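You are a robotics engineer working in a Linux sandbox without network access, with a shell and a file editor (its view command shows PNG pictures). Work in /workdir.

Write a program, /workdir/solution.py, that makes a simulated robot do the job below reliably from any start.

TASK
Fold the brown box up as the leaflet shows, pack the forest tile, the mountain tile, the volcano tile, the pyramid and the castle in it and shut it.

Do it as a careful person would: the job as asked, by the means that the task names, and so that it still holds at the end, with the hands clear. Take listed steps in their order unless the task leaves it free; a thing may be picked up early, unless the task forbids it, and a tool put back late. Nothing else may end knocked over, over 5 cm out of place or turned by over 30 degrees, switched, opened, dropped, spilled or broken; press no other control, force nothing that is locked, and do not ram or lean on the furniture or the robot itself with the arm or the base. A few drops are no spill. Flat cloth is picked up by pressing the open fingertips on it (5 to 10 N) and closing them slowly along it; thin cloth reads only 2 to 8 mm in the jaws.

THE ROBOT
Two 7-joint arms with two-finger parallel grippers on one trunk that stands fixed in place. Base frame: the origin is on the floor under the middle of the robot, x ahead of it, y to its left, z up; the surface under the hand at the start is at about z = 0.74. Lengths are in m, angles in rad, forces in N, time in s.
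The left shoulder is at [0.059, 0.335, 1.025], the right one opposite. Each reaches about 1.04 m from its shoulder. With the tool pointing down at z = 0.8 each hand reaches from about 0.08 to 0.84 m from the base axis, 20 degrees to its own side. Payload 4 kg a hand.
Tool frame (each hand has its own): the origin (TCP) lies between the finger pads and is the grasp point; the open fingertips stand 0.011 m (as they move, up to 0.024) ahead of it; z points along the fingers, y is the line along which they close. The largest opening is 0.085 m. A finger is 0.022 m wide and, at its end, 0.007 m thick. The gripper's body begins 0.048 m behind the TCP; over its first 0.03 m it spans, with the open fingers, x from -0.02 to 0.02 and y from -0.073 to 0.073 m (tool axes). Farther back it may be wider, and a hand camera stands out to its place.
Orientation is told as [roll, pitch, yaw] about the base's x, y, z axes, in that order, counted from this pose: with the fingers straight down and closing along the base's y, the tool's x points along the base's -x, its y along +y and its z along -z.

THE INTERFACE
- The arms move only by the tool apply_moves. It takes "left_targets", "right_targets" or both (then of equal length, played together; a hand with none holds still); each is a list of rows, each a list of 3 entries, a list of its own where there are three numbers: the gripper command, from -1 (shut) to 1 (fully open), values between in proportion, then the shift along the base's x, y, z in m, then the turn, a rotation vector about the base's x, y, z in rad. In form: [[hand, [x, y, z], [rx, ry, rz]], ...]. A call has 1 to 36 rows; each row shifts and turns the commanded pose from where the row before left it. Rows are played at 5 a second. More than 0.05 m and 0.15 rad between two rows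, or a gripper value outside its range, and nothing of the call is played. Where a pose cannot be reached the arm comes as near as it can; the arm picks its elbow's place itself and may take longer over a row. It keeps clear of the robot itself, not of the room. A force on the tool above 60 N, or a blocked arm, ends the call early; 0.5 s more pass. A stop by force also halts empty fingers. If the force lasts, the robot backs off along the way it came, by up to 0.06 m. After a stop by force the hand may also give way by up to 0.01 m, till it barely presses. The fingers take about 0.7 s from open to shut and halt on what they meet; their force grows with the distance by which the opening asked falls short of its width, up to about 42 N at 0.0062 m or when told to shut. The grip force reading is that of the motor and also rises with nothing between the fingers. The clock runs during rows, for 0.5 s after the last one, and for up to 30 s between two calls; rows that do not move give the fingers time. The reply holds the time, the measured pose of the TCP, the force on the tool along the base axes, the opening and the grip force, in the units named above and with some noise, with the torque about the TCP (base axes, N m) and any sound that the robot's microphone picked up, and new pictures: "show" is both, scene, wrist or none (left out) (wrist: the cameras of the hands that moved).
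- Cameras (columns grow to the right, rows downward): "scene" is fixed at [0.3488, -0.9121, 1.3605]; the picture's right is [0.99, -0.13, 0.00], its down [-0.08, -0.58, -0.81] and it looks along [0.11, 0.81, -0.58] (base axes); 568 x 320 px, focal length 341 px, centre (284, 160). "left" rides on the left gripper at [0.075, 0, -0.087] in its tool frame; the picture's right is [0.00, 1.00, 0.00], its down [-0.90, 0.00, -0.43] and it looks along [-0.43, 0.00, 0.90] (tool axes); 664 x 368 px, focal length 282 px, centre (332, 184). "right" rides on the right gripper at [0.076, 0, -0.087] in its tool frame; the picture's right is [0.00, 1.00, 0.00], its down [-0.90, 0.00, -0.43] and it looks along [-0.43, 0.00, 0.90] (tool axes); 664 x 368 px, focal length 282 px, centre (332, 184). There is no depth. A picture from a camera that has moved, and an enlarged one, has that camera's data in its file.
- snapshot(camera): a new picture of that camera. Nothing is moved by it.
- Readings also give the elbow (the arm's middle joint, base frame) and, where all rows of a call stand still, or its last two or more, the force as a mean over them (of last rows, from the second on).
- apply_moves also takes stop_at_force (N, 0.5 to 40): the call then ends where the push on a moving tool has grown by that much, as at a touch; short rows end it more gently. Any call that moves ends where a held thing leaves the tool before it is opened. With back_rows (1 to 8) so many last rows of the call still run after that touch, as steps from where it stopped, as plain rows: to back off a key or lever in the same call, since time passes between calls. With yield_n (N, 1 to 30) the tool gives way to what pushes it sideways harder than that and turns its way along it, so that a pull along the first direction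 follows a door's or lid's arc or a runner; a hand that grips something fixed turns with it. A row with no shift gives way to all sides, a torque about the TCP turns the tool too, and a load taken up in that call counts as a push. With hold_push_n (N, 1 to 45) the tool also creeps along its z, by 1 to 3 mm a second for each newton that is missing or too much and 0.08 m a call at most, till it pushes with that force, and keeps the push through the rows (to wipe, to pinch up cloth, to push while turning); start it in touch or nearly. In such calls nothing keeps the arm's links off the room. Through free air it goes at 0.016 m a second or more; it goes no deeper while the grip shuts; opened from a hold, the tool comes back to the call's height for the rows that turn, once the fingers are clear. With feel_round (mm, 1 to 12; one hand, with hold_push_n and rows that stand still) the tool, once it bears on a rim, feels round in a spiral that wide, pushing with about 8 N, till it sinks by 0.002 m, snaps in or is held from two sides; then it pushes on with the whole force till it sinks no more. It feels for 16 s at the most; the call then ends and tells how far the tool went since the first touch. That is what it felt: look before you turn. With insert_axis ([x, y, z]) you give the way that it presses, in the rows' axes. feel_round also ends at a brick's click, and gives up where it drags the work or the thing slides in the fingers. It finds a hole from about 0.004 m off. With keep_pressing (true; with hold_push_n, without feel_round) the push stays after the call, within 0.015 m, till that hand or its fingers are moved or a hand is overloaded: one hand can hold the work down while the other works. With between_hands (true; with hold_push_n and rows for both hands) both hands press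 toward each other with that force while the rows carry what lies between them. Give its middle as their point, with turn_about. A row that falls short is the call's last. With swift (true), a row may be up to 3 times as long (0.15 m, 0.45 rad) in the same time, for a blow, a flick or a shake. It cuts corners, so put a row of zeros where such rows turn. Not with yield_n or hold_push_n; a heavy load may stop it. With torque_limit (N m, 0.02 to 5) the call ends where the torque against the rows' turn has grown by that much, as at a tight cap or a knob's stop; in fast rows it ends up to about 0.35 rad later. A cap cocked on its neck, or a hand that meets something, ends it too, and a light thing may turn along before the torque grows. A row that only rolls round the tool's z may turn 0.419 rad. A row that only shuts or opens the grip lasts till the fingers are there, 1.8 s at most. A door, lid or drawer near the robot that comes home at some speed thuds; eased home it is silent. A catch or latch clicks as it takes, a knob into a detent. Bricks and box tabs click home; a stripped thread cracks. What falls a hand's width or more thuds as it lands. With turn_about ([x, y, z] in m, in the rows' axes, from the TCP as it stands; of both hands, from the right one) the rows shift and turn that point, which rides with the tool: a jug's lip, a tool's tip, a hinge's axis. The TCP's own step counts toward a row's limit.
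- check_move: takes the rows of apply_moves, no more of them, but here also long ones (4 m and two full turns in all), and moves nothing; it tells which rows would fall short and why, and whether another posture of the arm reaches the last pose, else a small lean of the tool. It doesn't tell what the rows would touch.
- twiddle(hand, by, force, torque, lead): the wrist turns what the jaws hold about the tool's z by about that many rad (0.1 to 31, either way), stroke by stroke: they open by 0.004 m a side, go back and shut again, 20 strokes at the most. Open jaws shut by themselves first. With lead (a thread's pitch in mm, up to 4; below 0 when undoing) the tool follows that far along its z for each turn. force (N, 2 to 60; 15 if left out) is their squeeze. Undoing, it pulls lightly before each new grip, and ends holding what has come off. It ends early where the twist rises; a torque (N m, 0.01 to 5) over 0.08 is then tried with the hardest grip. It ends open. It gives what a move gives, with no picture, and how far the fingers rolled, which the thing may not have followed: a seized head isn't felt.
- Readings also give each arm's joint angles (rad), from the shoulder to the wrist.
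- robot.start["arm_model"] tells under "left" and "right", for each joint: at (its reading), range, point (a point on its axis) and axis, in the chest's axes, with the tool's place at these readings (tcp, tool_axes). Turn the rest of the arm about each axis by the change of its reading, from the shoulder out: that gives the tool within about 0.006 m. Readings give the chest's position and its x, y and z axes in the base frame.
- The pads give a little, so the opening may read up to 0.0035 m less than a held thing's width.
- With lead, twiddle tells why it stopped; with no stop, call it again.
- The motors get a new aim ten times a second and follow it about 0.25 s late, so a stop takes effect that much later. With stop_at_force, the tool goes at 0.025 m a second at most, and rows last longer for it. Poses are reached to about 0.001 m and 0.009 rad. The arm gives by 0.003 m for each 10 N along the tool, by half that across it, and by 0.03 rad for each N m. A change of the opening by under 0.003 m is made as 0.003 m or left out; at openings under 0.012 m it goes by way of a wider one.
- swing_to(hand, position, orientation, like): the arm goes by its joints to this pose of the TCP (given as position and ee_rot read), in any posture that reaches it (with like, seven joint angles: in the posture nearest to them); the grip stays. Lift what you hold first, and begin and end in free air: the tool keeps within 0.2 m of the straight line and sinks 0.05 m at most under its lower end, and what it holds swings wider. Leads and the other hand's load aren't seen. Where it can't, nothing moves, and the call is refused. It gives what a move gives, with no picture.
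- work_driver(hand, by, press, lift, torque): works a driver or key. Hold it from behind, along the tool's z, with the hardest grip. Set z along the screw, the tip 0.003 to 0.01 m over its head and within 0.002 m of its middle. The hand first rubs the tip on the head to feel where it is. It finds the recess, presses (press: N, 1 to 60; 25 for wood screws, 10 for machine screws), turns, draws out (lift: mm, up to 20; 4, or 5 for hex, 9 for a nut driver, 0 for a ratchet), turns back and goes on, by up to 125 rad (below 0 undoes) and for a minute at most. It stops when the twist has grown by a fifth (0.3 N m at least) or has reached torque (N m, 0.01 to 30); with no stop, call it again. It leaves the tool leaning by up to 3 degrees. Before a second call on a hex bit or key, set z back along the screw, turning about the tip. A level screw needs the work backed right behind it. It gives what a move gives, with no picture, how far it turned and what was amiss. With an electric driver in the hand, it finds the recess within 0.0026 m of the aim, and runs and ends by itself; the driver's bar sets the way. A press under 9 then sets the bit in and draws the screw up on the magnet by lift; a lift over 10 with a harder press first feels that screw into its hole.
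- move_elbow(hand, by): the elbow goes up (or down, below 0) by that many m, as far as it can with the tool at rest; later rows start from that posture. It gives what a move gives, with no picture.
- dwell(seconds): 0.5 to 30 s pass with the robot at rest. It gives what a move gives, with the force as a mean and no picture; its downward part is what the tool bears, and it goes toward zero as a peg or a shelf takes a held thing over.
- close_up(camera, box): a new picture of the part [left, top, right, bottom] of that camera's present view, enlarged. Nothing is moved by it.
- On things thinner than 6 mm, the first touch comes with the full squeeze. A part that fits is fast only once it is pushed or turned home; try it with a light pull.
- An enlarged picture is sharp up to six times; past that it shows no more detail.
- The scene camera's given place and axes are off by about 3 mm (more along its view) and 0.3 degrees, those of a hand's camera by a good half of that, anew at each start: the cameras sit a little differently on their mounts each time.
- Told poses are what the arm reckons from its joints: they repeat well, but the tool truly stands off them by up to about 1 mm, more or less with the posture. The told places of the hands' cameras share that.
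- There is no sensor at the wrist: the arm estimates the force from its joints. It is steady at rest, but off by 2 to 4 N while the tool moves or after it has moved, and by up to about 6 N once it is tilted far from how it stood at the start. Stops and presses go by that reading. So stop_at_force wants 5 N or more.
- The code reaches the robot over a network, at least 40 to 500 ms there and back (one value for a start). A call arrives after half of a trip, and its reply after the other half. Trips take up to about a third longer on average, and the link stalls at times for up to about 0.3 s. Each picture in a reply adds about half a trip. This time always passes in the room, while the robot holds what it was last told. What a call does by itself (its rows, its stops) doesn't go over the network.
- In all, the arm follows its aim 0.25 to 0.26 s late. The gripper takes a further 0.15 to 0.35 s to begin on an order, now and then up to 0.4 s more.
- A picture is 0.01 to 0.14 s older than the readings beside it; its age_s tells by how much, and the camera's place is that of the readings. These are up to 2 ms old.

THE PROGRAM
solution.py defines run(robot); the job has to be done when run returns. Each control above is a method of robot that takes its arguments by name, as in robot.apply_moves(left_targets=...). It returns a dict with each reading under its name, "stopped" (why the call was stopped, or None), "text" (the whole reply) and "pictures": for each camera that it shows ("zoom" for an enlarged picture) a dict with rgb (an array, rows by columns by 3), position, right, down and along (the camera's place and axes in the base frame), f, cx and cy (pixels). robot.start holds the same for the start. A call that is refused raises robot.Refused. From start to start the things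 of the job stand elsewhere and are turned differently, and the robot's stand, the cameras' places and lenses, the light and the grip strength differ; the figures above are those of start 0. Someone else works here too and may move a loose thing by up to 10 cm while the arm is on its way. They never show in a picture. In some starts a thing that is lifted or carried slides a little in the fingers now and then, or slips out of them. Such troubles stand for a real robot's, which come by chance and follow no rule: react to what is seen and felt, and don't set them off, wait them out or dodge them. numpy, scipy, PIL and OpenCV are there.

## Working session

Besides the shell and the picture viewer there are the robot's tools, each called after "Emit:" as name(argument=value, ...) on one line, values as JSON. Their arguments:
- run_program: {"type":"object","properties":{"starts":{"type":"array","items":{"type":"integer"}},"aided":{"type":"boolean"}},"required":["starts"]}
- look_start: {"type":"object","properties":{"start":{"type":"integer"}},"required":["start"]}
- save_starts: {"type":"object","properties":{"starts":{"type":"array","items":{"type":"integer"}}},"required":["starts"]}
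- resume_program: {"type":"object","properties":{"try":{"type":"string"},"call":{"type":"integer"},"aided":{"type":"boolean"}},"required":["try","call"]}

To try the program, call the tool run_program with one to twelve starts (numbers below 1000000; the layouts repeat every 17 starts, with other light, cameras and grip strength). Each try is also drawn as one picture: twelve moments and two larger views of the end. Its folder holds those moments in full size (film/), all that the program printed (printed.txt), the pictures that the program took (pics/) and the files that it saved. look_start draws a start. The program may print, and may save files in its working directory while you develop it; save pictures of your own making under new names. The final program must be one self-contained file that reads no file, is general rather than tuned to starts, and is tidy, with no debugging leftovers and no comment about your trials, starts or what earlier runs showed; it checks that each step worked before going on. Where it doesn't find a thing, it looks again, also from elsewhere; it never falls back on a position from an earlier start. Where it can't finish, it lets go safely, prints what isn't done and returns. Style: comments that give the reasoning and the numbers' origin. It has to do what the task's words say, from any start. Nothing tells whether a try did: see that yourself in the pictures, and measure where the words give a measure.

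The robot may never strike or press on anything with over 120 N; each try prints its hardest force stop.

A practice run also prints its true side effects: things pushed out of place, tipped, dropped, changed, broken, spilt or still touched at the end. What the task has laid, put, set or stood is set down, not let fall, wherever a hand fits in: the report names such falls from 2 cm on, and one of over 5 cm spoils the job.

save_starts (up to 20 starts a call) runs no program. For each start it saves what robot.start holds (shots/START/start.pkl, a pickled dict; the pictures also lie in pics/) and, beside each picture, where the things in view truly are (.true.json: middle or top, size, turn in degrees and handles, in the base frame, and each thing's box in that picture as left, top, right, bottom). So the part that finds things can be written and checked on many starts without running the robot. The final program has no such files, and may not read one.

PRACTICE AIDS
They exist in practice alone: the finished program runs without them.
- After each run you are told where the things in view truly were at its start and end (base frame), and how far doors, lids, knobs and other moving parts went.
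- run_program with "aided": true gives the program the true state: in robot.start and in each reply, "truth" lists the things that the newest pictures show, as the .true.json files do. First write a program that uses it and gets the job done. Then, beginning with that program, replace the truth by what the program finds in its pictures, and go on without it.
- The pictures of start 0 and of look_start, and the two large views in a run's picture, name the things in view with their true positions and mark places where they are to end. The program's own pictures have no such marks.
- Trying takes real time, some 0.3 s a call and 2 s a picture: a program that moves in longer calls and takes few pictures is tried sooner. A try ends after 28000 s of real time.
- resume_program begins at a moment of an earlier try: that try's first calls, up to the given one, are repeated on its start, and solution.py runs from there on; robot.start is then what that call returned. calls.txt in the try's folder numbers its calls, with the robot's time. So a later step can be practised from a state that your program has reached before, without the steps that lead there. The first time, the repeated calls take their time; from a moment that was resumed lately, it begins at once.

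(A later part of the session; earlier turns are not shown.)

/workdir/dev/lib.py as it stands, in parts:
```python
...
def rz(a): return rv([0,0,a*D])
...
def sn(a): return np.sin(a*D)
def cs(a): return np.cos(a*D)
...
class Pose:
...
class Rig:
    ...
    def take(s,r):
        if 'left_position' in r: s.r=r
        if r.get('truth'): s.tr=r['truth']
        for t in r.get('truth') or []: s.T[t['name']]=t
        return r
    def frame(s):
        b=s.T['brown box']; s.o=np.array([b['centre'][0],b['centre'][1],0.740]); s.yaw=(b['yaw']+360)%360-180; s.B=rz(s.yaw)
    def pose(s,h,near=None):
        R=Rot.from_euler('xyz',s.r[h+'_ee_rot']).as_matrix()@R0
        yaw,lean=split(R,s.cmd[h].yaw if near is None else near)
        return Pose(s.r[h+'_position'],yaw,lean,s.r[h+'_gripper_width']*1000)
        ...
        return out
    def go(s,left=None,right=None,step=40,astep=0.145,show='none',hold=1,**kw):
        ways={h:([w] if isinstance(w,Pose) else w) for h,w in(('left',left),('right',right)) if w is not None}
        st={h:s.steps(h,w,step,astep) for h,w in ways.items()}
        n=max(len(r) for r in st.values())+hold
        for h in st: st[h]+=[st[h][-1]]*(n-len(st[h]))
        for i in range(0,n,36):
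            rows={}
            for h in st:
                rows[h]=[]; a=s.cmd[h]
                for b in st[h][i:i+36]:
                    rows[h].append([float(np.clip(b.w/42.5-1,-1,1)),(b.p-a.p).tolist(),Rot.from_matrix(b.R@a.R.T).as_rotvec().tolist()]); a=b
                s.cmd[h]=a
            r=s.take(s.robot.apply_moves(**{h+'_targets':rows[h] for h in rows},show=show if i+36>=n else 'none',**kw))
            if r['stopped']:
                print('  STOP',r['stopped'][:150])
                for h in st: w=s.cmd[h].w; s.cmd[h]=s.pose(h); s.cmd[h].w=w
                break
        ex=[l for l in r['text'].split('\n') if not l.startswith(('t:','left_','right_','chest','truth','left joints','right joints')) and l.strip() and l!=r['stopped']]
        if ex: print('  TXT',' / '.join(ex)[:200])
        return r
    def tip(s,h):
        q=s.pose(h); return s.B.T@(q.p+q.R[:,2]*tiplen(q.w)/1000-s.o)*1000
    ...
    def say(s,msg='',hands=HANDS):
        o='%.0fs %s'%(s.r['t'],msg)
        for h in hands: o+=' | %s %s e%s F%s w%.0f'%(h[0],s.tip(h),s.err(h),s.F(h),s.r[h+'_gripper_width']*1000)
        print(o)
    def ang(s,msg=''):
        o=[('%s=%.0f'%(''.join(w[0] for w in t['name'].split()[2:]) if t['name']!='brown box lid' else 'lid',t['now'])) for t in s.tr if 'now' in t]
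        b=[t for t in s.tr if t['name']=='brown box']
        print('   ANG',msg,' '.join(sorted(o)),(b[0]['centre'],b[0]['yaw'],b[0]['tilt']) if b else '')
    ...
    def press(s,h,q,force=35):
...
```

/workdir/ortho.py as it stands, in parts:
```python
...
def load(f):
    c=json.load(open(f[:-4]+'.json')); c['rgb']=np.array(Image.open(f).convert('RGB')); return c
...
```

View /workdir/start0/pics/000_scene.png

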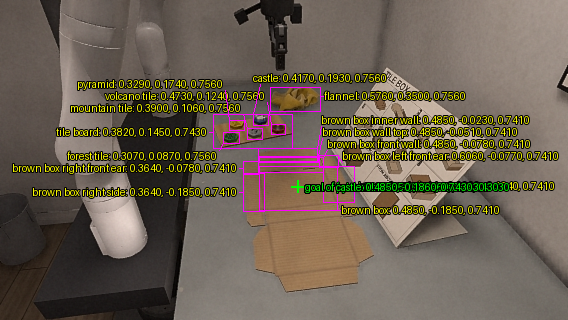

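```bash
cd /workdir && python3 -c "
import json
d=json.load(open('shots/0/pics/000_scene.true.json'))
for t in (d if isinstance(d,list) else d.get('things',d)): print(t)
"; ls shots/0/pics pics; cat lay.py | head -60; cat mont.py; cat ortho.py; cat runs/016_start0/printed.txt | tail -30
```

```text
{'name': 'brown box', 'centre': [0.485, -0.185, 0.741], 'size': [0.193, 0.163, 0.003], 'yaw': -180.0, 'tilt': 0, 'foot_top_z': [0.74, 0.743], 'box': [259, 166, 337, 210]}
{'name': 'forest tile', 'centre': [0.307, 0.087, 0.756], 'size': [0.054, 0.047, 0.02], 'yaw': -167.0, 'tilt': 0, 'foot_top_z': [0.746, 0.766], 'box': [223, 132, 239, 143]}
{'name': 'brown box inside', 'top': [0.485, -0.186, 0.743], 'size': [0.166, 0.126], 'yaw': -180.0}
{'name': 'mountain tile', 'centre': [0.39, 0.106, 0.756], 'size': [0.054, 0.047, 0.02], 'yaw': -167.0, 'tilt': 0, 'foot_top_z': [0.746, 0.766], 'box': [247, 128, 262, 139]}
{'name': 'volcano tile', 'centre': [0.473, 0.124, 0.756], 'size': [0.054, 0.047, 0.021], 'yaw': -167.0, 'tilt': 0, 'foot_top_z': [0.746, 0.767], 'box': [271, 124, 285, 134]}
{'name': 'pyramid', 'centre': [0.329, 0.174, 0.756], 'size': [0.054, 0.047, 0.021], 'yaw': -167.0, 'tilt': 0, 'foot_top_z': [0.746, 0.767], 'box': [229, 120, 244, 130]}
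{'name': 'castle', 'centre': [0.417, 0.193, 0.756], 'size': [0.054, 0.047, 0.021], 'yaw': -167.0, 'tilt': 0, 'foot_top_z': [0.746, 0.767], 'box': [253, 114, 268, 125]}
{'name': 'brown box front wall', 'centre': [0.485, -0.078, 0.741], 'moves': 'turns', 'axis': [1.0, 0.0, 0.0], 'pivot': [0.485, -0.103, 0.741], 'now': -0.0, 'shut_open': [90.0, 0.0], 'box': [258, 157, 323, 172]}
{'name': 'brown box wall top', 'centre': [0.485, -0.051, 0.741], 'moves': 'turns', 'axis': [1.0, 0.0, 0.0], 'pivot': [0.485, -0.054, 0.741], 'now': -0.0, 'shut_open': [90.0, 0.0], 'box': [259, 156, 318, 162]}
{'name': 'flannel', 'centre': [0.576, 0.35, 0.756], 'corners': [[0.498, 0.281, 0.741], [0.585, 0.267, 0.758], [0.692, 0.4, 0.741], [0.49, 0.436, 0.744]], 'top_z': 0.789, 'own_corners': [[0.692, 0.4, 0.741], [0.628, 0.317, 0.741], [0.498, 0.281, 0.741], [0.502, 0.431, 0.741]], 'lies_open': 0.33, 'box': [270, 87, 320, 111]}
{'name': 'brown box right front ear', 'centre': [0.364, -0.078, 0.741], 'handles': [[0.368, -0.055, 0.741]], 'moves': 'turns', 'axis': [1.0, 0.0, 0.0], 'pivot': [0.363, -0.107, 0.741], 'now': -0.0, 'shut_open': [90.0, 0.0], 'box': [243, 161, 258, 174]}
{'name': 'brown box inner wall', 'centre': [0.485, -0.023, 0.741], 'handles': [[0.485, -0.007, 0.741]], 'moves': 'turns', 'axis': [1.0, 0.0, 0.0], 'pivot': [0.485, -0.047, 0.741], 'now': -0.0, 'shut_open': [90.0, 0.0], 'box': [258, 148, 317, 161]}
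{'name': 'brown box right side', 'centre': [0.364, -0.185, 0.741], 'moves': 'turns', 'axis': [0.0, 1.0, 0.0], 'pivot': [0.389, -0.185, 0.741], 'now': 0.0, 'shut_open': [90.0, 0.0], 'box': [243, 173, 264, 211]}
{'name': 'tile board', 'centre': [0.382, 0.145, 0.743], 'size': [0.15, 0.25, 0.006], 'yaw': -77.0, 'tilt': 0, 'foot_top_z': [0.74, 0.746], 'box': [213, 114, 292, 148]}
{'name': 'brown box left front ear', 'centre': [0.606, -0.077, 0.741], 'handles': [[0.596, -0.054, 0.741]], 'moves': 'turns', 'axis': [1.0, 0.0, 0.0], 'pivot': [0.607, -0.106, 0.741], 'now': -0.0, 'shut_open': [90.0, 0.0], 'box': [319, 155, 338, 167]}
{'name': 'brown box left side', 'centre': [0.606, -0.184, 0.741], 'moves': 'turns', 'axis': [0.0, -1.0, 0.0], 'pivot': [0.582, -0.184, 0.741], 'now': 0.0, 'shut_open': [90.0, 0.0], 'box': [323, 166, 354, 202]}
pics:
m.png
m1.png
m2.png
ortho.png

shots/0/pics:
000_left.json
000_left.png
000_left.true.json
000_right.json
000_right.png
000_right.true.json
000_scene.json
000_scene.png
000_scene.true.json
import numpy as np, json, cv2, pickle
from PIL import Image
from ortho import proj
def truth(i):
    T={}
    for c in ['scene','left','right']:
        for t in json.load(open(f'/workdir/shots/{i}/pics/000_{c}.true.json'))['things']: T[t['name']]=t
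    return T
if __name__=='__main__':
  tiles=[]
  for i in range(17):
    T=truth(i); b=T['brown box']; a=np.radians(b['yaw']+180); B=np.array([[np.cos(a),-np.sin(a)],[np.sin(a),np.cos(a)]])
    st=pickle.load(open(f'shots/{i}/start.pkl','rb'))
    s=2.5
    V,U=np.meshgrid(np.arange(500,-450,-s),np.arange(350,-350,-s))
    xy=np.stack([U,V],-1)@B.T/1000+b['centre'][:2]; P=np.dstack([xy,np.full(U.shape,0.741)])
    out=np.zeros(U.shape+(3,),'u1')
    for cam in('scene','left','right'):
        c=st['pictures'][cam]; u,v=proj(c,P); h,w=c['rgb'].shape[:2]
        im=cv2.remap(c['rgb'],(u-.5).astype('f4'),(v-.5).astype('f4'),cv2.INTER_LINEAR)
        ok=(u>0)&(u<w)&(v>0)&(v<h)
        if cam!='scene': ok&=(v<215)|((abs(u-332)<95)&(v<350))
        out[ok]=im[ok]
    out=(255*(out/255)**0.7).astype('u1')
    px=lambda u,v:(int((500-v)/s),int((350-u)/s))
    for u in(200,-200): cv2.line(out,px(u,500),px(u,-450),(255,0,0))
    cv2.line(out,px(350,250),px(-350,250),(255,0,0))
    for sh in((0.06,0.33),(0.06,-0.33)):
        q=B.T@(np.array(sh)-b['centre'][:2])*1000; cv2.circle(out,px(*q),int(720/s),(0,255,255) if sh[1]>0 else (0,0,255))
    cv2.putText(out,str(i),(3,15),0,0.6,(255,255,0),2)
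    tiles.append(out)
    print(i,np.round(st['right_position'],2),np.round(st['left_position'],2),st['right_ee_rot'],st['right_joint angles'][6],st['left_joint angles'][6],st['chest position'],round(st['pictures']['right']['f']))
  tiles+= [tiles[0]*0]*3
  Image.fromarray(np.vstack([np.hstack(tiles[k*5:k*5+5]) for k in range(4)])).save('pics/m.png')
import sys,glob
from PIL import Image, ImageDraw
import numpy as np
def mont(fs,out,cols=2,scale=1.0,gain=1.0):
    ims=[Image.open(f).convert('RGB') for f in fs]
    W=int(max(i.size[0] for i in ims)*scale);H=int(max(i.size[1] for i in ims)*scale)
    m=Image.new('RGB',(W*cols,H*((len(ims)+cols-1)//cols)))
    for k,(i,f) in enumerate(zip(ims,fs)):
        a=np.array(i)/255.; a=a**(1/gain); i=Image.fromarray((a*255).astype('u1'))
        i=i.resize((int(i.size[0]*scale),int(i.size[1]*scale)),Image.LANCZOS)
        ImageDraw.Draw(i).text((3,3),f.split('/')[-1][:-4],fill=(255,255,0))
        m.paste(i,((k%cols)*W,(k//cols)*H))
    m.save(out)
if __name__=='__main__':
    # usage: mont.py run(-1 = last) pattern cols scale [first last]
    runs=sorted(glob.glob('/workdir/runs/*'))
    r=runs[int(sys.argv[1])] if sys.argv[1].startswith('-') else [x for x in runs if x.split('/')[-1].startswith(sys.argv[1])][0]
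    fs=sorted(sum([glob.glob(r+'/'+p+'.png') for p in sys.argv[2].split(',')],[]))
    if len(sys.argv)>5: fs=eval('fs['+sys.argv[5]+']')
    print(r,len(fs))
    mont(fs,'/workdir/pics/m.png',int(sys.argv[3]),float(sys.argv[4]),1.4)
import numpy as np, json, glob, cv2, sys
from PIL import Image
def load(f):
    c=json.load(open(f[:-4]+'.json')); c['rgb']=np.array(Image.open(f).convert('RGB')); return c
def proj(c,P):
    d=P-np.array(c['position']); z=d@np.array(c['along'])
    return c['cx']+c['f']*(d@np.array(c['right']))/z, c['cy']+c['f']*(d@np.array(c['down']))/z
if __name__=='__main__':
    fs=sorted(glob.glob('runs/003_start0/pics/*zoom.png'))[:12]
    s=0.0003
    ys=np.arange(-0.53,0.02,s); xs=np.arange(0.32,0.65,s)
    Y,X=np.meshgrid(ys,xs); P=np.stack([X,Y,np.full_like(X,0.743)],-1)
    out=np.zeros(X.shape+(3,),np.uint8); best=np.full(X.shape,9.)
    for f in fs:
        c=load(f); u,v=proj(c,P); h,w=c['rgb'].shape[:2]
        ok=(u>0)&(u<w-1)&(v>0)&(v<h-1)
        im=cv2.remap(c['rgb'],(u-.5).astype('f4'),(v-.5).astype('f4'),cv2.INTER_LINEAR)
        d=np.abs(Y-c['position'][1])+(im.sum(-1)<60)*1
        m=ok&(d<best); out[m]=im[m]; best[m]=d[m]
    out=np.clip(out*1.5,0,255).astype('u1')
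    for y in np.arange(-0.52,0.02,0.02):
        u=int((y-ys[0])/s); cv2.line(out,(u,0),(u,12),(255,255,0)); cv2.putText(out,'%d'%round((y+0.185)*1000),(u-15,25),0,0.4,(255,255,0))
    for x in np.arange(0.325,0.65,0.02):
        v=int((x-xs[0])/s); cv2.line(out,(0,v),(12,v),(255,255,0)); cv2.putText(out,'%d'%round((x-.485)*1000),(14,v+4),0,0.4,(255,255,0))
    Image.fromarray(out).save('pics/ortho.png')
32s push | r [-23.8 -30.   30.1] e[-2.3  0.   3.5] F[-7.3 -1.5  6.8] w86
   ANG  bw=0 fw=0 iw=-0 lbe=0 lfe=0 ls=0 rbe=-9 rfe=-9 rs=139 wt=-0 ([0.488, -0.185, 0.741], -179.0, 0)
139.4 -> 80.4 [-1.3 -0.9 -1.4]
42s push | r [-23.6 -30.5  28.7] e[-2.  -0.5  2.1] F[-8.2 -0.1  6.8] w86
   ANG  bw=0 fw=0 iw=-0 lbe=0 lfe=0 ls=0 rbe=-12 rfe=-12 rs=141 wt=-0 ([0.489, -0.185, 0.741], -179.0, 0)
140.8 -> 84.9 [-1.3  0.2 -1.6]
59s push | r [-22.9 -29.9  28.3] e[-1.4  0.1  1.7] F[-6.   0.5  5.3] w86
   ANG  bw=0 fw=0 iw=-0 lbe=0 lfe=0 ls=0 rbe=-16 rfe=-16 rs=142 wt=-0 ([0.489, -0.185, 0.741], -179.0, 0)
142.0 -> 135.7 [-0.2 -1.6 -1.7]
   ANG  bw=0 fw=0 iw=-0 lbe=0 lfe=0 lid=-0 ls=0 rbe=-6 rfe=-6 rlw=0 rs=136 wt=-0 ([0.49, -0.185, 0.741], -179.0, 0)
```

View /workdir/pics/ortho.png

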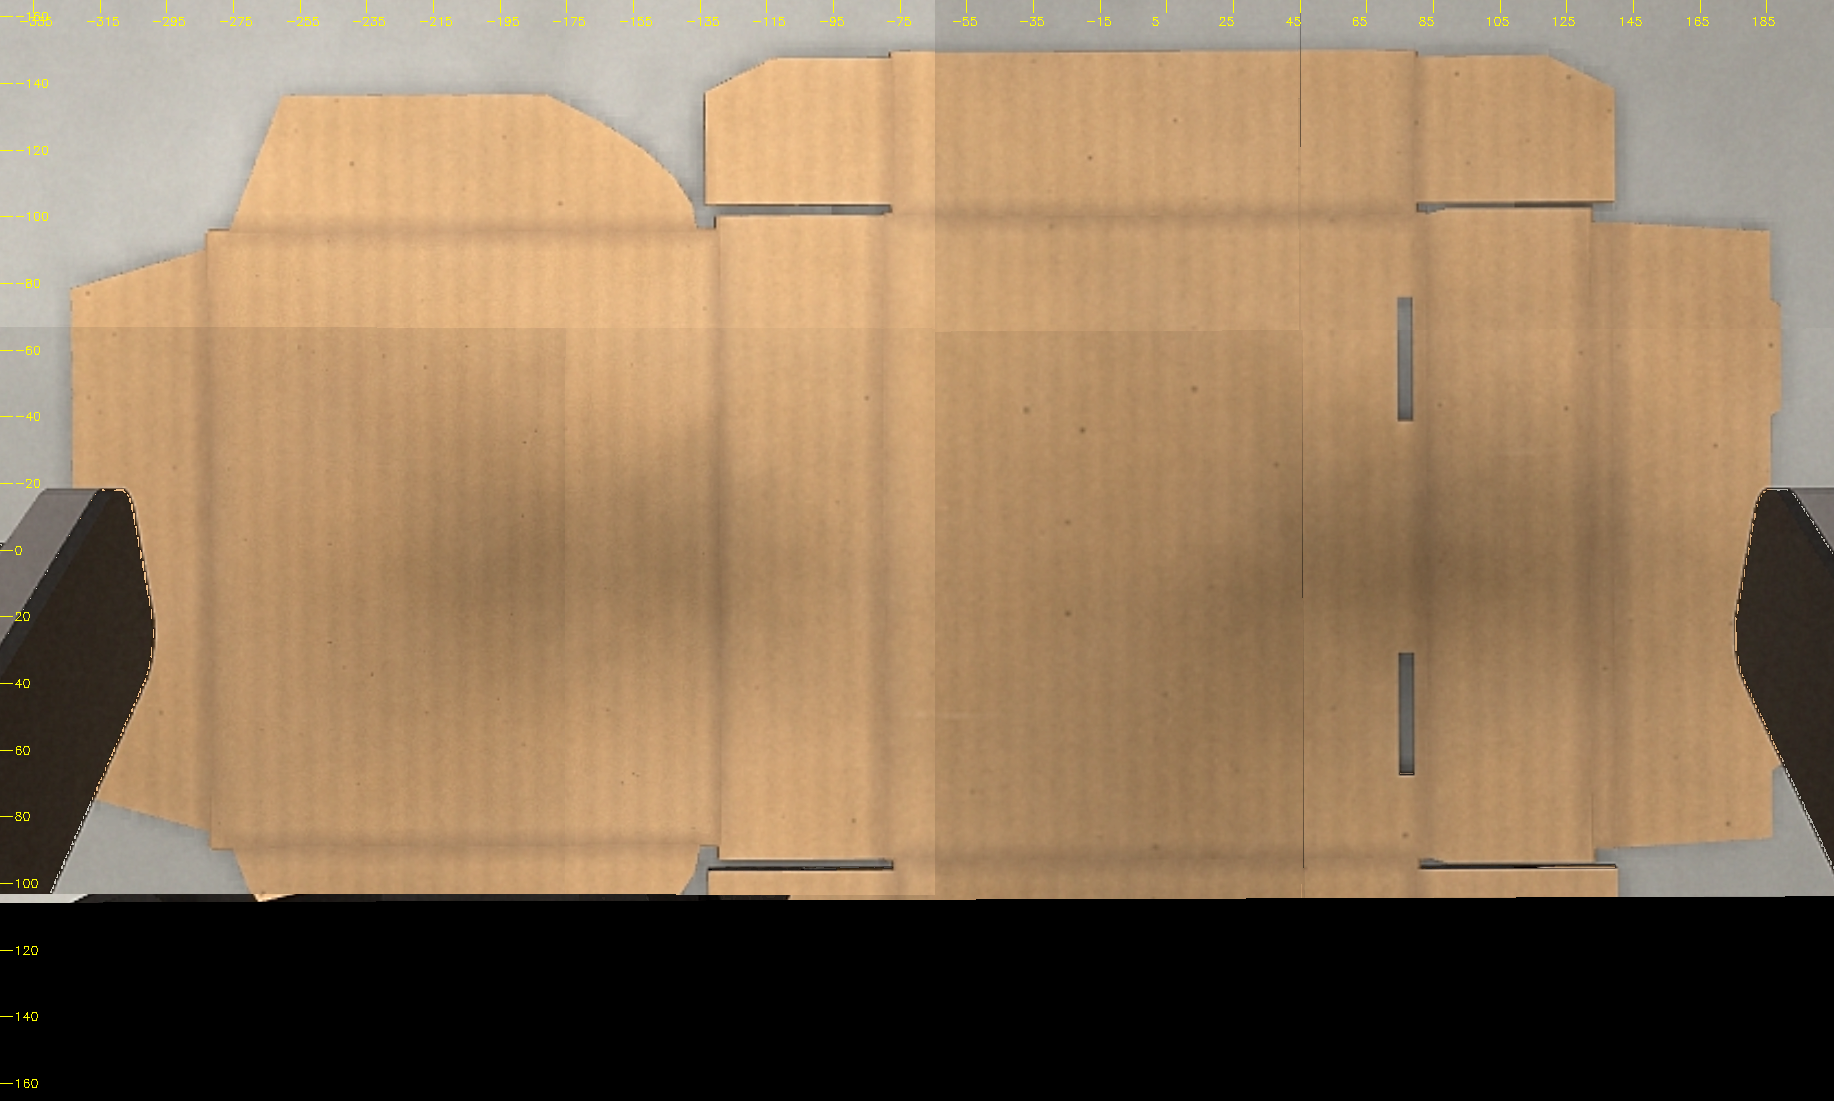

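```bash
cd /workdir && ls runs/003_start0/pics runs/016_start0/pics runs/016_start0 && cat runs/016_start0/calls.txt | cut -c1-200 && python3 mont.py 016 'pics/*scene' 3 0.9
```

```text
runs/003_start0/pics:
000_left.json
000_left.png
000_right.json
000_right.png
000_scene.json
000_scene.png
001_right.json
001_right.png
002_zoom.json
002_zoom.png
003_zoom.json
003_zoom.png
004_zoom.json
004_zoom.png
005_zoom.json
005_zoom.png
006_zoom.json
006_zoom.png
007_zoom.json
007_zoom.png
008_right.json
008_right.png
010_zoom.json
010_zoom.png
011_zoom.json
011_zoom.png
012_zoom.json
012_zoom.png
013_zoom.json
013_zoom.png
014_zoom.json
014_zoom.png
015_zoom.json
015_zoom.png
016_right.json
016_right.png
016_scene.json
016_scene.png
017_zoom.json
017_zoom.png
018_zoom.json
018_zoom.png

runs/016_start0:
calls.txt
film
film.png
pics
printed.txt
solution.py

runs/016_start0/pics:
019_scene.json
019_scene.png
020_scene.json
020_scene.png
024_scene.json
024_scene.png
025_scene.json
025_scene.png
029_scene.json
029_scene.png
030_scene.json
030_scene.png
034_scene.json
034_scene.png
037_scene.json
037_scene.png
1 7.8 s apply_moves
2 8.7 s apply_moves
3 10.9 s apply_moves
4 12.0 s apply_moves
5 13.5 s apply_moves
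6 15.5 s apply_moves
7 17.4 s apply_moves
8 18.6 s apply_moves
9 20.1 s apply_moves
10 22.0 s apply_moves
11 25.5 s apply_moves
12 27.7 s apply_moves
13 29.4 s apply_moves
14 31.8 s apply_moves
15 35.6 s dwell
16 37.9 s apply_moves
17 39.6 s apply_moves
18 42.2 s apply_moves
19 53.0 s dwell
20 54.6 s apply_moves
21 56.3 s apply_moves
22 58.9 s apply_moves
23 89.7 s dwell
24 91.2 s apply_moves
25 93.0 s apply_moves
26 113.8 s dwell
27 114.0 s snapshot
/workdir/runs/016_start0 8
```

View /workdir/pics/m.png

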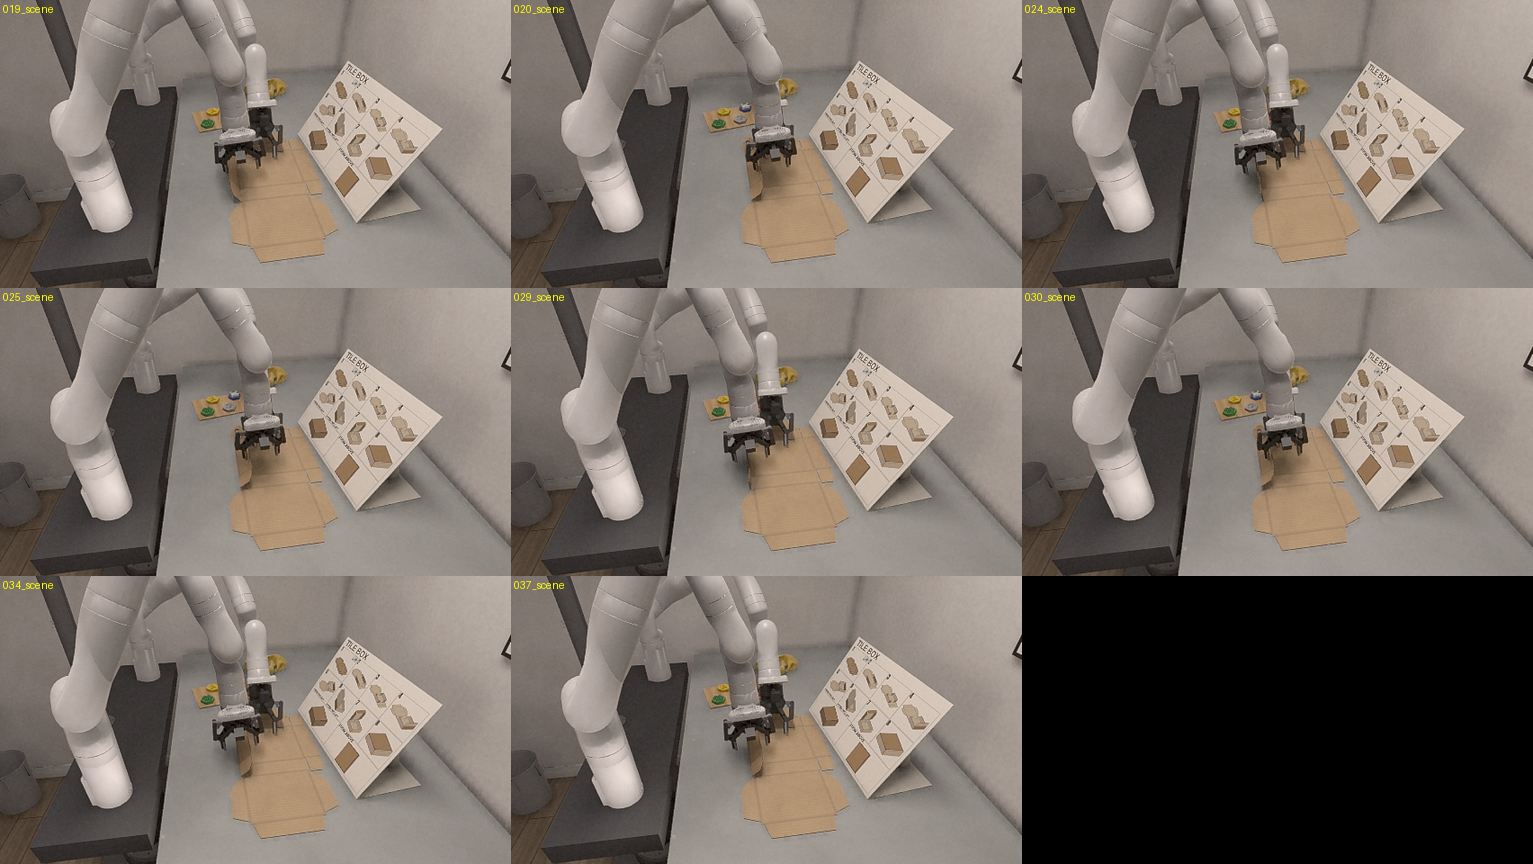

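```bash
cd /workdir
cat > dev/ops.py <<'EOF'
def sync(s,cam='scene'):
    s.take(s.robot.snapshot(camera=cam)); s.frame()
def up(s,h,z):
    q=s.cmd[h]; return Pose([q.p[0],q.p[1],0.74+z/1000],q.yaw,q.lean,q.w)
def drag(s,x,y,yaw,v=-40):
    G=lambda z: s.P([0,v,z],-270,(0,0),85)
    s.go(right=[up(s,'right',250),G(150),G(15)],hold=0)
    s.go(right=G(3-10),step=6); s.say('pressed',['right'])
    o0,y0=s.o.copy(),s.yaw; way=[]
    for t in np.linspace(0,1,11)[1:]:
        s.o=o0+t*(np.array([x,y,0.74])-o0); s.yaw=y0+t*(yaw-y0); s.B=rz(s.yaw); way.append(G(3-10))
    s.go(right=way,step=12,astep=0.07); s.say('dragged',['right'])
    s.go(right=G(100),step=25,show='scene'); s.ang(); s.frame()
def side(s,k,over=142,t=10):
    P=lambda u,z,v=-30: s.P([k*u,v,z],-270,(5*k,0),85,(42.5*k,0,0))
    arc=lambda a,r=39: P(96.5+r*cs(a),r*sn(a))
    s.go(right=[up(s,'right',120),P(155,110),P(155,15)],hold=0)
    s.go(right=P(155,-2),step=6)
    s.go(right=P(136,-2),step=4); s.say('edge',['right'])
    s.go(right=[arc(a) for a in range(5,61,5)],step=4,hold=0)
    s.go(right=[arc(a) for a in np.linspace(70,over,8)],step=8,show='scene'); s.say('over',['right']); s.ang()
    s.robot.dwell(seconds=t)
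    s.go(right=[arc(a) for a in range(int(over),70,-20)]+[P(120,40),P(120,110)],step=20,show='scene'); s.ang('rest')
def ear(s,h,k,j,yaw0,over=150,t=5,r=42,z=14):
    "k: side (+1 far), j: +1 front, -1 back"
    def E(a,z=z,gap=0):
        d=np.array([-k*sn(a),j*cs(a)]); n=np.array([-k*cs(a),-j*sn(a)])
        p=np.array([k*96.5,j*78.5])+r*d-(12.5+gap)*n
        return s.P([p[0],p[1],z],yaw0+k*j*a,(0,0),0)
    s.go(**{h:[up(s,h,120),E(0,110,18),E(0,z,18)]},hold=0)
    s.go(**{h:[E(a) for a in range(0,91,10)]},step=10,show='scene'); s.say('90',[h]); s.ang()
    s.go(**{h:[E(a) for a in np.linspace(100,over,6)]},step=10,show='scene'); s.say('over',[h]); s.ang()
    s.robot.dwell(seconds=t)
    s.go(**{h:[E(a) for a in range(int(over),59,-10)]+[E(60,110)]},step=25,show='scene'); s.ang('rest')
EOF
cat > dev/e3.py <<'EOF'
def run(robot):
    s=Rig(robot); s.frame()
    drag(s,0.41,-0.2,0)
    H=lambda z: s.P([0,50,z],90,(0,35),0,(0,11,0))
    s.go(left=[H(200),H(30)],right=s.P([-100,-60,150],-270,(0,0),85))
    s.press('left',H(3))
    side(s,-1); s.frame(); side(s,1); s.frame()
    ear(s,'right',1,-1,-180)
    ear(s,'right',-1,-1,-360+0) if 0 else None
EOF
./b.sh dev/lib.py dev/ops.py dev/e3.py; cat b.sh
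```

```text
ok
#!/bin/bash
cd /workdir; cat "$@" > solution.py; python3 -m py_compile solution.py && echo ok
```

Emit:
run_program(starts=[0], aided=true)

```text
start 0: the program ran to its end; ended at 102 s after 30 calls; force stops 0; side effects: tile box is still touched; picture: runs/017_start0/film.png
truly, at the start (base frame, m): brown box middle [0.485, -0.185, 0.741], turned -180.0 degrees; forest tile middle [0.307, 0.087, 0.756], turned -167.0 degrees; brown box inside top [0.485, -0.186, 0.743], turned -180.0 degrees; mountain tile middle [0.39, 0.106, 0.756], turned -167.0 degrees; volcano tile middle [0.473, 0.124, 0.756], turned -167.0 degrees; pyramid middle [0.329, 0.174, 0.756], turned -167.0 degrees; castle middle [0.417, 0.193, 0.756], turned -167.0 degrees; brown box front wall middle [0.485, -0.078, 0.741], turned to -0.0 degrees (shut 90.0, open 0.0); brown box wall top middle [0.485, -0.051, 0.741], turned to -0.0 degrees (shut 90.0, open 0.0); flannel middle [0.576, 0.35, 0.756], its own corners [[0.692, 0.4, 0.741], [0.628, 0.317, 0.741], [0.498, 0.281, 0.741], [0.502, 0.431, 0.741]], 33% lying open; brown box right front ear middle [0.364, -0.078, 0.741], turned to -0.0 degrees (shut 90.0, open 0.0); brown box inner wall middle [0.485, -0.023, 0.741], turned to -0.0 degrees (shut 90.0, open 0.0); brown box right side middle [0.364, -0.185, 0.741], turned to 0.0 degrees (shut 90.0, open 0.0); tile board middle [0.382, 0.145, 0.743], turned -77.0 degrees; brown box left front ear middle [0.606, -0.077, 0.741], turned to -0.0 degrees (shut 90.0, open 0.0); brown box left side middle [0.606, -0.184, 0.741], turned to 0.0 degrees (shut 90.0, open 0.0)
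truly, at the end (base frame, m): brown box middle [0.432, -0.198, 0.741], turned -180.0 degrees; forest tile middle [0.307, 0.087, 0.756], turned -167.0 degrees; brown box inside top [0.432, -0.2, 0.743], turned -180.0 degrees; mountain tile middle [0.39, 0.106, 0.756], turned -167.0 degrees; volcano tile middle [0.473, 0.124, 0.756], turned -167.0 degrees; pyramid middle [0.329, 0.174, 0.756], turned -167.0 degrees; castle middle [0.417, 0.193, 0.756], turned -167.0 degrees; brown box front wall middle [0.432, -0.092, 0.742], turned to 0.1 degrees (shut 90.0, open 0.0); brown box wall top middle [0.432, -0.064, 0.742], turned to -0.0 degrees (shut 90.0, open 0.0); brown box left back ear middle [0.508, -0.278, 0.772], turned to 85.0 degrees (shut 90.0, open 0.0); brown box inner wall middle [0.432, -0.036, 0.742], turned to -0.0 degrees (shut 90.0, open 0.0); brown box right front ear middle [0.331, -0.091, 0.766], turned to -0.9 degrees (shut 90.0, open 0.0); brown box left front ear middle [0.534, -0.09, 0.765], turned to -1.1 degrees (shut 90.0, open 0.0); brown box right side middle [0.332, -0.198, 0.766], turned to 80.8 degrees (shut 90.0, open 0.0); brown box left side middle [0.534, -0.197, 0.766], turned to 77.0 degrees (shut 90.0, open 0.0); brown box back wall middle [0.433, -0.304, 0.742], turned to 0.1 degrees (shut 90.0, open 0.0)
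truly, parts that move: brown box front wall turns from 90 (shut) to 0 (open) degrees: -0 at the start, -0 to 0.3 on the way, 0.1 at the end; brown box wall top turns from 90 (shut) to 0 (open) degrees: -0 at the start, -0 to -0 on the way, -0 at the end; brown box right front ear turns from 90 (shut) to 0 (open) degrees: -0 at the start, -4 to 0.3 on the way, -0.9 at the end; brown box inner wall turns from 90 (shut) to 0 (open) degrees: -0 at the start, -0 to -0 on the way, -0 at the end; brown box right side turns from 90 (shut) to 0 (open) degrees: 0 at the start, 0 to 136.5 on the way, 80.8 at the end; brown box left front ear turns from 90 (shut) to 0 (open) degrees: -0 at the start, -2.5 to 0.3 on the way, -1.1 at the end; brown box left side turns from 90 (shut) to 0 (open) degrees: 0 at the start, 0 to 135.7 on the way, 77 at the end; brown box back wall turns from 90 (shut) to 0 (open) degrees: -0 at the start, -0 to 0.1 on the way, 0.1 at the end
12s pressed | r [  2.1 -40.7   2.1] e[ 2.1 -0.7  9.1] F[-4.4 -3.4 21.2] w86
15s dragged | r [  9.9 -38.8   1.2] e[9.6 1.1 8.2] F[ 5.6 -0.3 16.7] w86
  STOP stopped in row 3 (right hand): the held thing left the tool; the commanded pose is now the measured one
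   ANG  bw=0 fw=0 lbe=0 lid=-0 ls=0 rbe=0 rfe=0 rs=0 wt=0 ([0.432, -0.198, 0.741], -180.0, 0)
27s press | l [ 0.6 40.9  8.8] e[ 4.7 -6.3 22.1] F[ 3.3  1.2 36. ] w0
32s edge | r [-102.   -30.2    2.7] e[-8.1 -0.2  1. ] F[-9.6  0.1  5.8] w86
38s over | r [-25.2 -29.2  29.4] e[-1.7  0.7  1.7] F[-3.7 -1.2  6.8] w86
   ANG  bw=0 fw=0 iw=-0 lfe=0 ls=0 rbe=-2 rfe=-2 rs=136 wt=0 ([0.435, -0.198, 0.741], -179.0, 0)
   ANG rest bw=0 fw=0 iw=-0 lfe=0 ls=0 rbe=-1 rfe=-1 rs=81 wt=0 ([0.435, -0.198, 0.741], -179.0, 0)
58s edge | r [100.2 -31.4   3.2] e[ 6.3 -1.5  1.5] F[ 9.7 -2.2  0.5] w86
64s over | r [ 25.6 -29.7  30.3] e[2.  0.2 2.6] F[ 0.9 -2.   4.8] w85
   ANG  bw=0 fw=0 iw=-0 lbe=-1 lfe=-1 ls=135 rfe=-1 rs=81 wt=0 ([0.432, -0.198, 0.741], -180.0, 0)
   ANG rest bw=0 fw=0 iw=-0 lbe=-1 lfe=-1 ls=80 rfe=-1 rs=81 wt=-0 ([0.432, -0.198, 0.741], -180.0, 0)
86s 90 | r [ 53.1 -91.3  14.4] e[-1.4 -0.3  0.4] F[ 0.1 -1.8 -1.4] w0
   ANG  bw=0 fw=0 iw=-0 lbe=89 lfe=-1 ls=86 rfe=-1 rs=81 wt=-0 ([0.432, -0.198, 0.741], -180.0, 0)
89s over | r [ 63.6 -48.   14.5] e[-1.2  0.4  0.5] F[-1.8 -1.7 -0.6] w0
   ANG  bw=0 fw=0 iw=-0 lbe=145 lfe=-1 ls=77 rfe=-1 rs=81 wt=-0 ([0.432, -0.198, 0.741], -180.0, 0)
   ANG rest bw=0 fw=0 iw=-0 lbe=85 lfe=-1 ls=77 rfe=-1 rs=81 wt=-0 ([0.432, -0.198, 0.741], -180.0, 0)
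```

```bash
cd /workdir && python3 - <<'EOF'
import re
s=open('dev/ops.py').read()
s=s.replace("yaw0+k*j*a,","yaw0+k*j*min(a,125),")
s=s.replace("step=10,show='scene'); s.say('90',[h]); s.ang()","step=10,hold=0)")
s+='''
def front_lift(s):
    P=lambda v,z: s.P([0,v,z],0,(0,6),55,(0,27.5,0))
    arc=lambda a,r=93.5: P(82+r*cs(a),r*sn(a))
    s.go(left=[up(s,'left',120),P(196,110),P(196,15)],hold=0)
    s.go(left=P(196,-2),step=6)
    s.go(left=P(176,-2),step=4); s.say('edge',['left'])
    s.go(left=[arc(a) for a in range(3,46,3)],step=6,show='scene'); s.say('45',['left']); s.ang()
    s.go(left=[arc(a) for a in range(50,91,5)],step=10,show='scene'); s.say('90',['left']); s.ang()
    s.go(left=[arc(a,100) for a in range(80,39,-10)]+[P(175,65),P(175,130)],step=20,show='scene'); s.ang('rest')
'''
open('dev/ops.py','w').write(s)
s=open('dev/lib.py').read()
s=s.replace("""                for h in st: w=s.cmd[h].w; s.cmd[h]=s.pose(h); s.cmd[h].w=w
                break
""","""                for h in st: w=s.cmd[h].w; s.cmd[h]=s.pose(h); s.cmd[h].w=w
                if 'left the tool' in r['stopped'] and again:
                    m=int(re.search(r'row (\\d+)',r['stopped']).group(1))
                    return s.go(**{h:st[h][min(i+m,n-1):] for h in st},step=step,astep=astep,show=show,hold=0,again=again-1,**kw)
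                break
""").replace("hold=1,**kw):","hold=1,again=2,**kw):").replace("import numpy as np, json","import numpy as np, json, re")
open('dev/lib.py','w').write(s)
EOF
cat > dev/e4.py <<'EOF'
def run(robot):
    s=Rig(robot); sync(s)
    ear(s,'right',-1,-1,-180); s.frame()
    s.go(left=s.P([0,80,120],90,(0,35),0),right=s.P([0,-60,120],-180,(0,-25),0),step=20)
    sync(s)
    s.go(left=s.P([60,140,120],0,(0,0),0))
    s.press('right',s.P([0,-55,3],-180,(0,-25),0,(0,-7,0)))
    ear(s,'left',1,1,0,over=145,t=2); s.frame()
    ear(s,'left',-1,1,180,over=145,t=2); s.frame()
    front_lift(s)
EOF
./b.sh dev/lib.py dev/ops.py dev/e4.py
```

```text
ok
```

Emit:
resume_program(try="017_start0", call=30, aided=true)

```text
start 0: the program ran to its end; ended at 193 s after 30 calls; force stops 1, the hardest at 60 N; side effects: tile box is still touched; picture: runs/018_start0/film.png
truly, at the start (base frame, m): brown box middle [0.485, -0.185, 0.741], turned -180.0 degrees; forest tile middle [0.307, 0.087, 0.756], turned -167.0 degrees; brown box inside top [0.485, -0.186, 0.743], turned -180.0 degrees; mountain tile middle [0.39, 0.106, 0.756], turned -167.0 degrees; volcano tile middle [0.473, 0.124, 0.756], turned -167.0 degrees; pyramid middle [0.329, 0.174, 0.756], turned -167.0 degrees; castle middle [0.417, 0.193, 0.756], turned -167.0 degrees; brown box front wall middle [0.485, -0.078, 0.741], turned to -0.0 degrees (shut 90.0, open 0.0); brown box wall top middle [0.485, -0.051, 0.741], turned to -0.0 degrees (shut 90.0, open 0.0); flannel middle [0.576, 0.35, 0.756], its own corners [[0.692, 0.4, 0.741], [0.628, 0.317, 0.741], [0.498, 0.281, 0.741], [0.502, 0.431, 0.741]], 33% lying open; brown box right front ear middle [0.364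, -0.078, 0.741], turned to -0.0 degrees (shut 90.0, open 0.0); brown box inner wall middle [0.485, -0.023, 0.741], turned to -0.0 degrees (shut 90.0, open 0.0); brown box right side middle [0.364, -0.185, 0.741], turned to 0.0 degrees (shut 90.0, open 0.0); tile board middle [0.382, 0.145, 0.743], turned -77.0 degrees; brown box left front ear middle [0.606, -0.077, 0.741], turned to -0.0 degrees (shut 90.0, open 0.0); brown box left side middle [0.606, -0.184, 0.741], turned to 0.0 degrees (shut 90.0, open 0.0)
truly, at the end (base frame, m): brown box middle [0.419, -0.204, 0.741], turned -172.0 degrees; forest tile middle [0.307, 0.087, 0.756], turned -167.0 degrees; brown box inside top [0.42, -0.205, 0.743], turned -172.0 degrees; mountain tile middle [0.39, 0.106, 0.756], turned -167.0 degrees; volcano tile middle [0.473, 0.124, 0.756], turned -167.0 degrees; pyramid middle [0.329, 0.174, 0.756], turned -167.0 degrees; castle middle [0.417, 0.193, 0.756], turned -167.0 degrees; brown box back wall middle [0.435, -0.309, 0.741], turned to 0.0 degrees (shut 90.0, open 0.0); brown box right back ear middle [0.357, -0.293, 0.771], turned to 86.9 degrees (shut 90.0, open 0.0); brown box left back ear middle [0.507, -0.273, 0.772], turned to 84.8 degrees (shut 90.0, open 0.0); brown box right side middle [0.319, -0.218, 0.766], turned to 79.0 degrees (shut 90.0, open 0.0); brown box left side middle [0.521, -0.189, 0.765], turned to 74.8 degrees (shut 90.0, open 0.0); brown box left front ear middle [0.483, -0.118, 0.773], turned to 94.9 degrees (shut 90.0, open 0.0); brown box inner wall middle [0.396, -0.044, 0.742], turned to 0.5 degrees (shut 90.0, open 0.0); brown box wall top middle [0.4, -0.071, 0.742], turned to 0.3 degrees (shut 90.0, open 0.0); brown box right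 front ear middle [0.335, -0.132, 0.771], turned to 80.8 degrees (shut 90.0, open 0.0)
truly, parts that move: brown box front wall turns from 90 (shut) to 0 (open) degrees: -0 at the start, -0 to 0.3 on the way, 0 at the end; brown box wall top turns from 90 (shut) to 0 (open) degrees: -0 at the start, -0 to 1.3 on the way, 0.3 at the end; brown box right front ear turns from 90 (shut) to 0 (open) degrees: -0 at the start, -4 to 143.3 on the way, 80.8 at the end; brown box inner wall turns from 90 (shut) to 0 (open) degrees: -0 at the start, -0 to 0.5 on the way, 0.5 at the end; brown box right side turns from 90 (shut) to 0 (open) degrees: 0 at the start, 0 to 136.5 on the way, 79 at the end; brown box left front ear turns from 90 (shut) to 0 (open) degrees: -0 at the start, -2.5 to 167 on the way, 94.9 at the end; brown box left side turns from 90 (shut) to 0 (open) degrees: 0 at the start, 0 to 135.7 on the way, 74.8 at the end; brown box back wall turns from 90 (shut) to 0 (open) degrees: -0 at the start, -0 to 0.2 on the way, 0 at the end
112s over | r [-64.3 -49.1  15. ] e[ 0.3 -0.6  1. ] F[-0.5 -2.3 -1.4] w0
   ANG  bw=0 fw=0 iw=-0 lfe=-1 ls=77 rbe=148 rfe=-1 rs=78 wt=-0 ([0.432, -0.198, 0.741], -180.0, 0)
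   ANG rest bw=0 fw=0 iw=-0 lfe=-1 ls=77 rbe=87 rfe=-1 rs=78 wt=-0 ([0.432, -0.198, 0.741], -180.0, 0)
138s press | r [ -0.3 -48.3   3. ] e[ 2.8  1.3 15.6] F[-1.6 -0.6 34.8] w0
  STOP stopped in row 19 (left hand): the force on the tool passed its limit at 60 N (the readings are from after the stop); the commanded pose is now the me
  TXT stops so far: 1, the hardest at 60 N
  TXT stops so far: 1, the hardest at 60 N
147s over | l [61.7 51.3 13. ] e[-0.4 -0.  -1. ] F[-0.8  0.2  0.4] w0
   ANG  bw=0 fw=-0 iw=-0 lbe=85 lfe=167 ls=75 rbe=87 rs=78 wt=1 ([0.419, -0.199, 0.741], -172.0, 0)
  TXT stops so far: 1, the hardest at 60 N
   ANG rest bw=0 fw=-0 lbe=85 lfe=95 lid=-0 ls=75 rbe=87 rs=78 wt=1 ([0.419, -0.199, 0.741], -172.0, 0)
  TXT stops so far: 1, the hardest at 60 N
  TXT stops so far: 1, the hardest at 60 N
  TXT stops so far: 1, the hardest at 60 N
167s over | l [-61.3  51.3  12.6] e[ 0.8 -0.  -1.4] F[2.5 1.2 1.7] w0
   ANG  bw=0 fw=-0 iw=-0 lbe=85 ls=75 rbe=87 rfe=143 rs=80 wt=1 ([0.419, -0.199, 0.741], -172.0, 0)
  TXT stops so far: 1, the hardest at 60 N
   ANG rest bw=0 fw=-0 lbe=85 lfe=95 ls=75 rbe=87 rfe=81 rs=79 wt=1 ([0.419, -0.199, 0.741], -172.0, 0)
  TXT stops so far: 1, the hardest at 60 N
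  TXT stops so far: 1, the hardest at 60 N
  TXT stops so far: 1, the hardest at 60 N
183s edge | l [  1.6 154.4   3.1] e[1.5 5.4 2. ] F[-0.7  9.2 10.9] w56
  TXT stops so far: 1, the hardest at 60 N
187s 45 | l [  0.5 120.2  68.2] e[ 0.4 -0.5 -0.7] F[0.5 2.1 0.5] w55
   ANG  bw=0 fw=0 iw=0 lbe=85 lfe=95 rbe=87 rfe=81 rs=79 wt=0 ([0.42, -0.204, 0.741], -172.0, 0)
  TXT stops so far: 1, the hardest at 60 N
190s 90 | l [ 0.3 54.2 95.5] e[ 0.2 -0.4 -0.8] F[1.8 0.1 0.4] w55
   ANG  bw=0 fw=0 lbe=85 lfe=95 ls=75 rbe=87 rfe=81 rs=79 wt=0 ([0.419, -0.204, 0.741], -172.0, 0)
  TXT stops so far: 1, the hardest at 60 N
   ANG rest bw=0 iw=0 lbe=85 lfe=95 ls=75 rbe=87 rfe=81 rs=79 wt=0 ([0.419, -0.204, 0.741], -172.0, 0)
```

View /workdir/runs/018_start0/film.png

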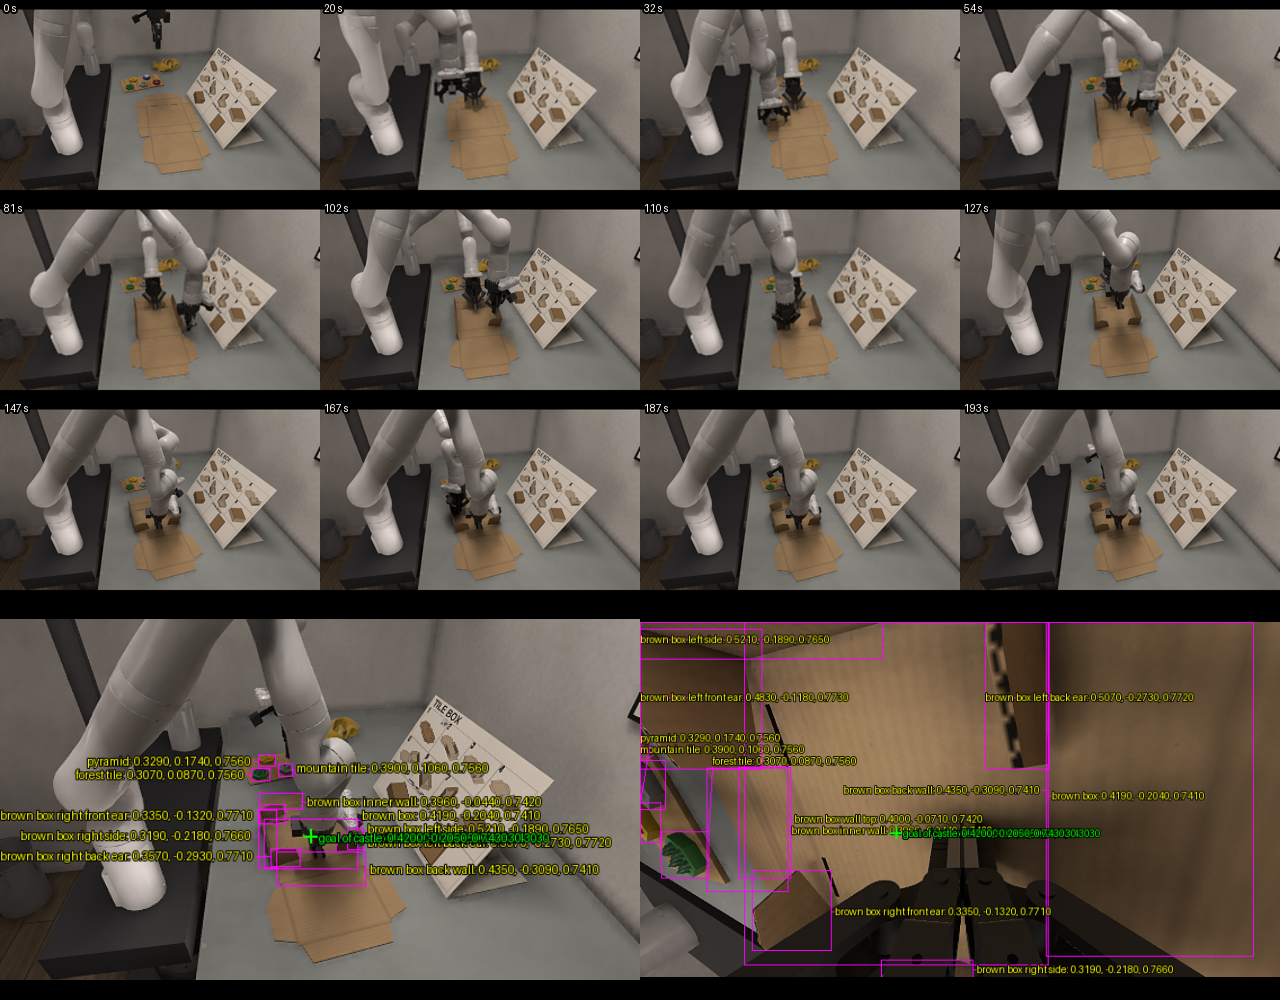

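```bash
cd /workdir && tail -32 runs/018_start0/calls.txt | tr '\n' ';'; python3 mont.py 018 'pics/*scene' 3 0.9
```

```text
29 95.2 s dwell;30 101.5 s apply_moves;31 101.8 s snapshot;32 105.1 s apply_moves;33 109.8 s apply_moves;34 112.5 s apply_moves;35 118.3 s dwell;36 123.3 s apply_moves;37 126.9 s apply_moves;38 127.1 s snapshot;39 130.7 s apply_moves;40 132.2 s apply_moves;41 133.8 s apply_moves;42 135.3 s apply_moves;43 136.4 s apply_moves;44 137.5 s apply_moves;45 139.4 s apply_moves;46 143.8 s apply_moves;47 146.9 s apply_moves;48 149.7 s dwell;49 154.4 s apply_moves;50 159.4 s apply_moves;51 164.1 s apply_moves;52 166.8 s apply_moves;53 169.7 s dwell;54 174.4 s apply_moves;55 179.2 s apply_moves;56 180.7 s apply_moves;57 182.6 s apply_moves;58 186.7 s apply_moves;59 189.6 s apply_moves;60 192.6 s apply_moves;/workdir/runs/018_start0 12
```

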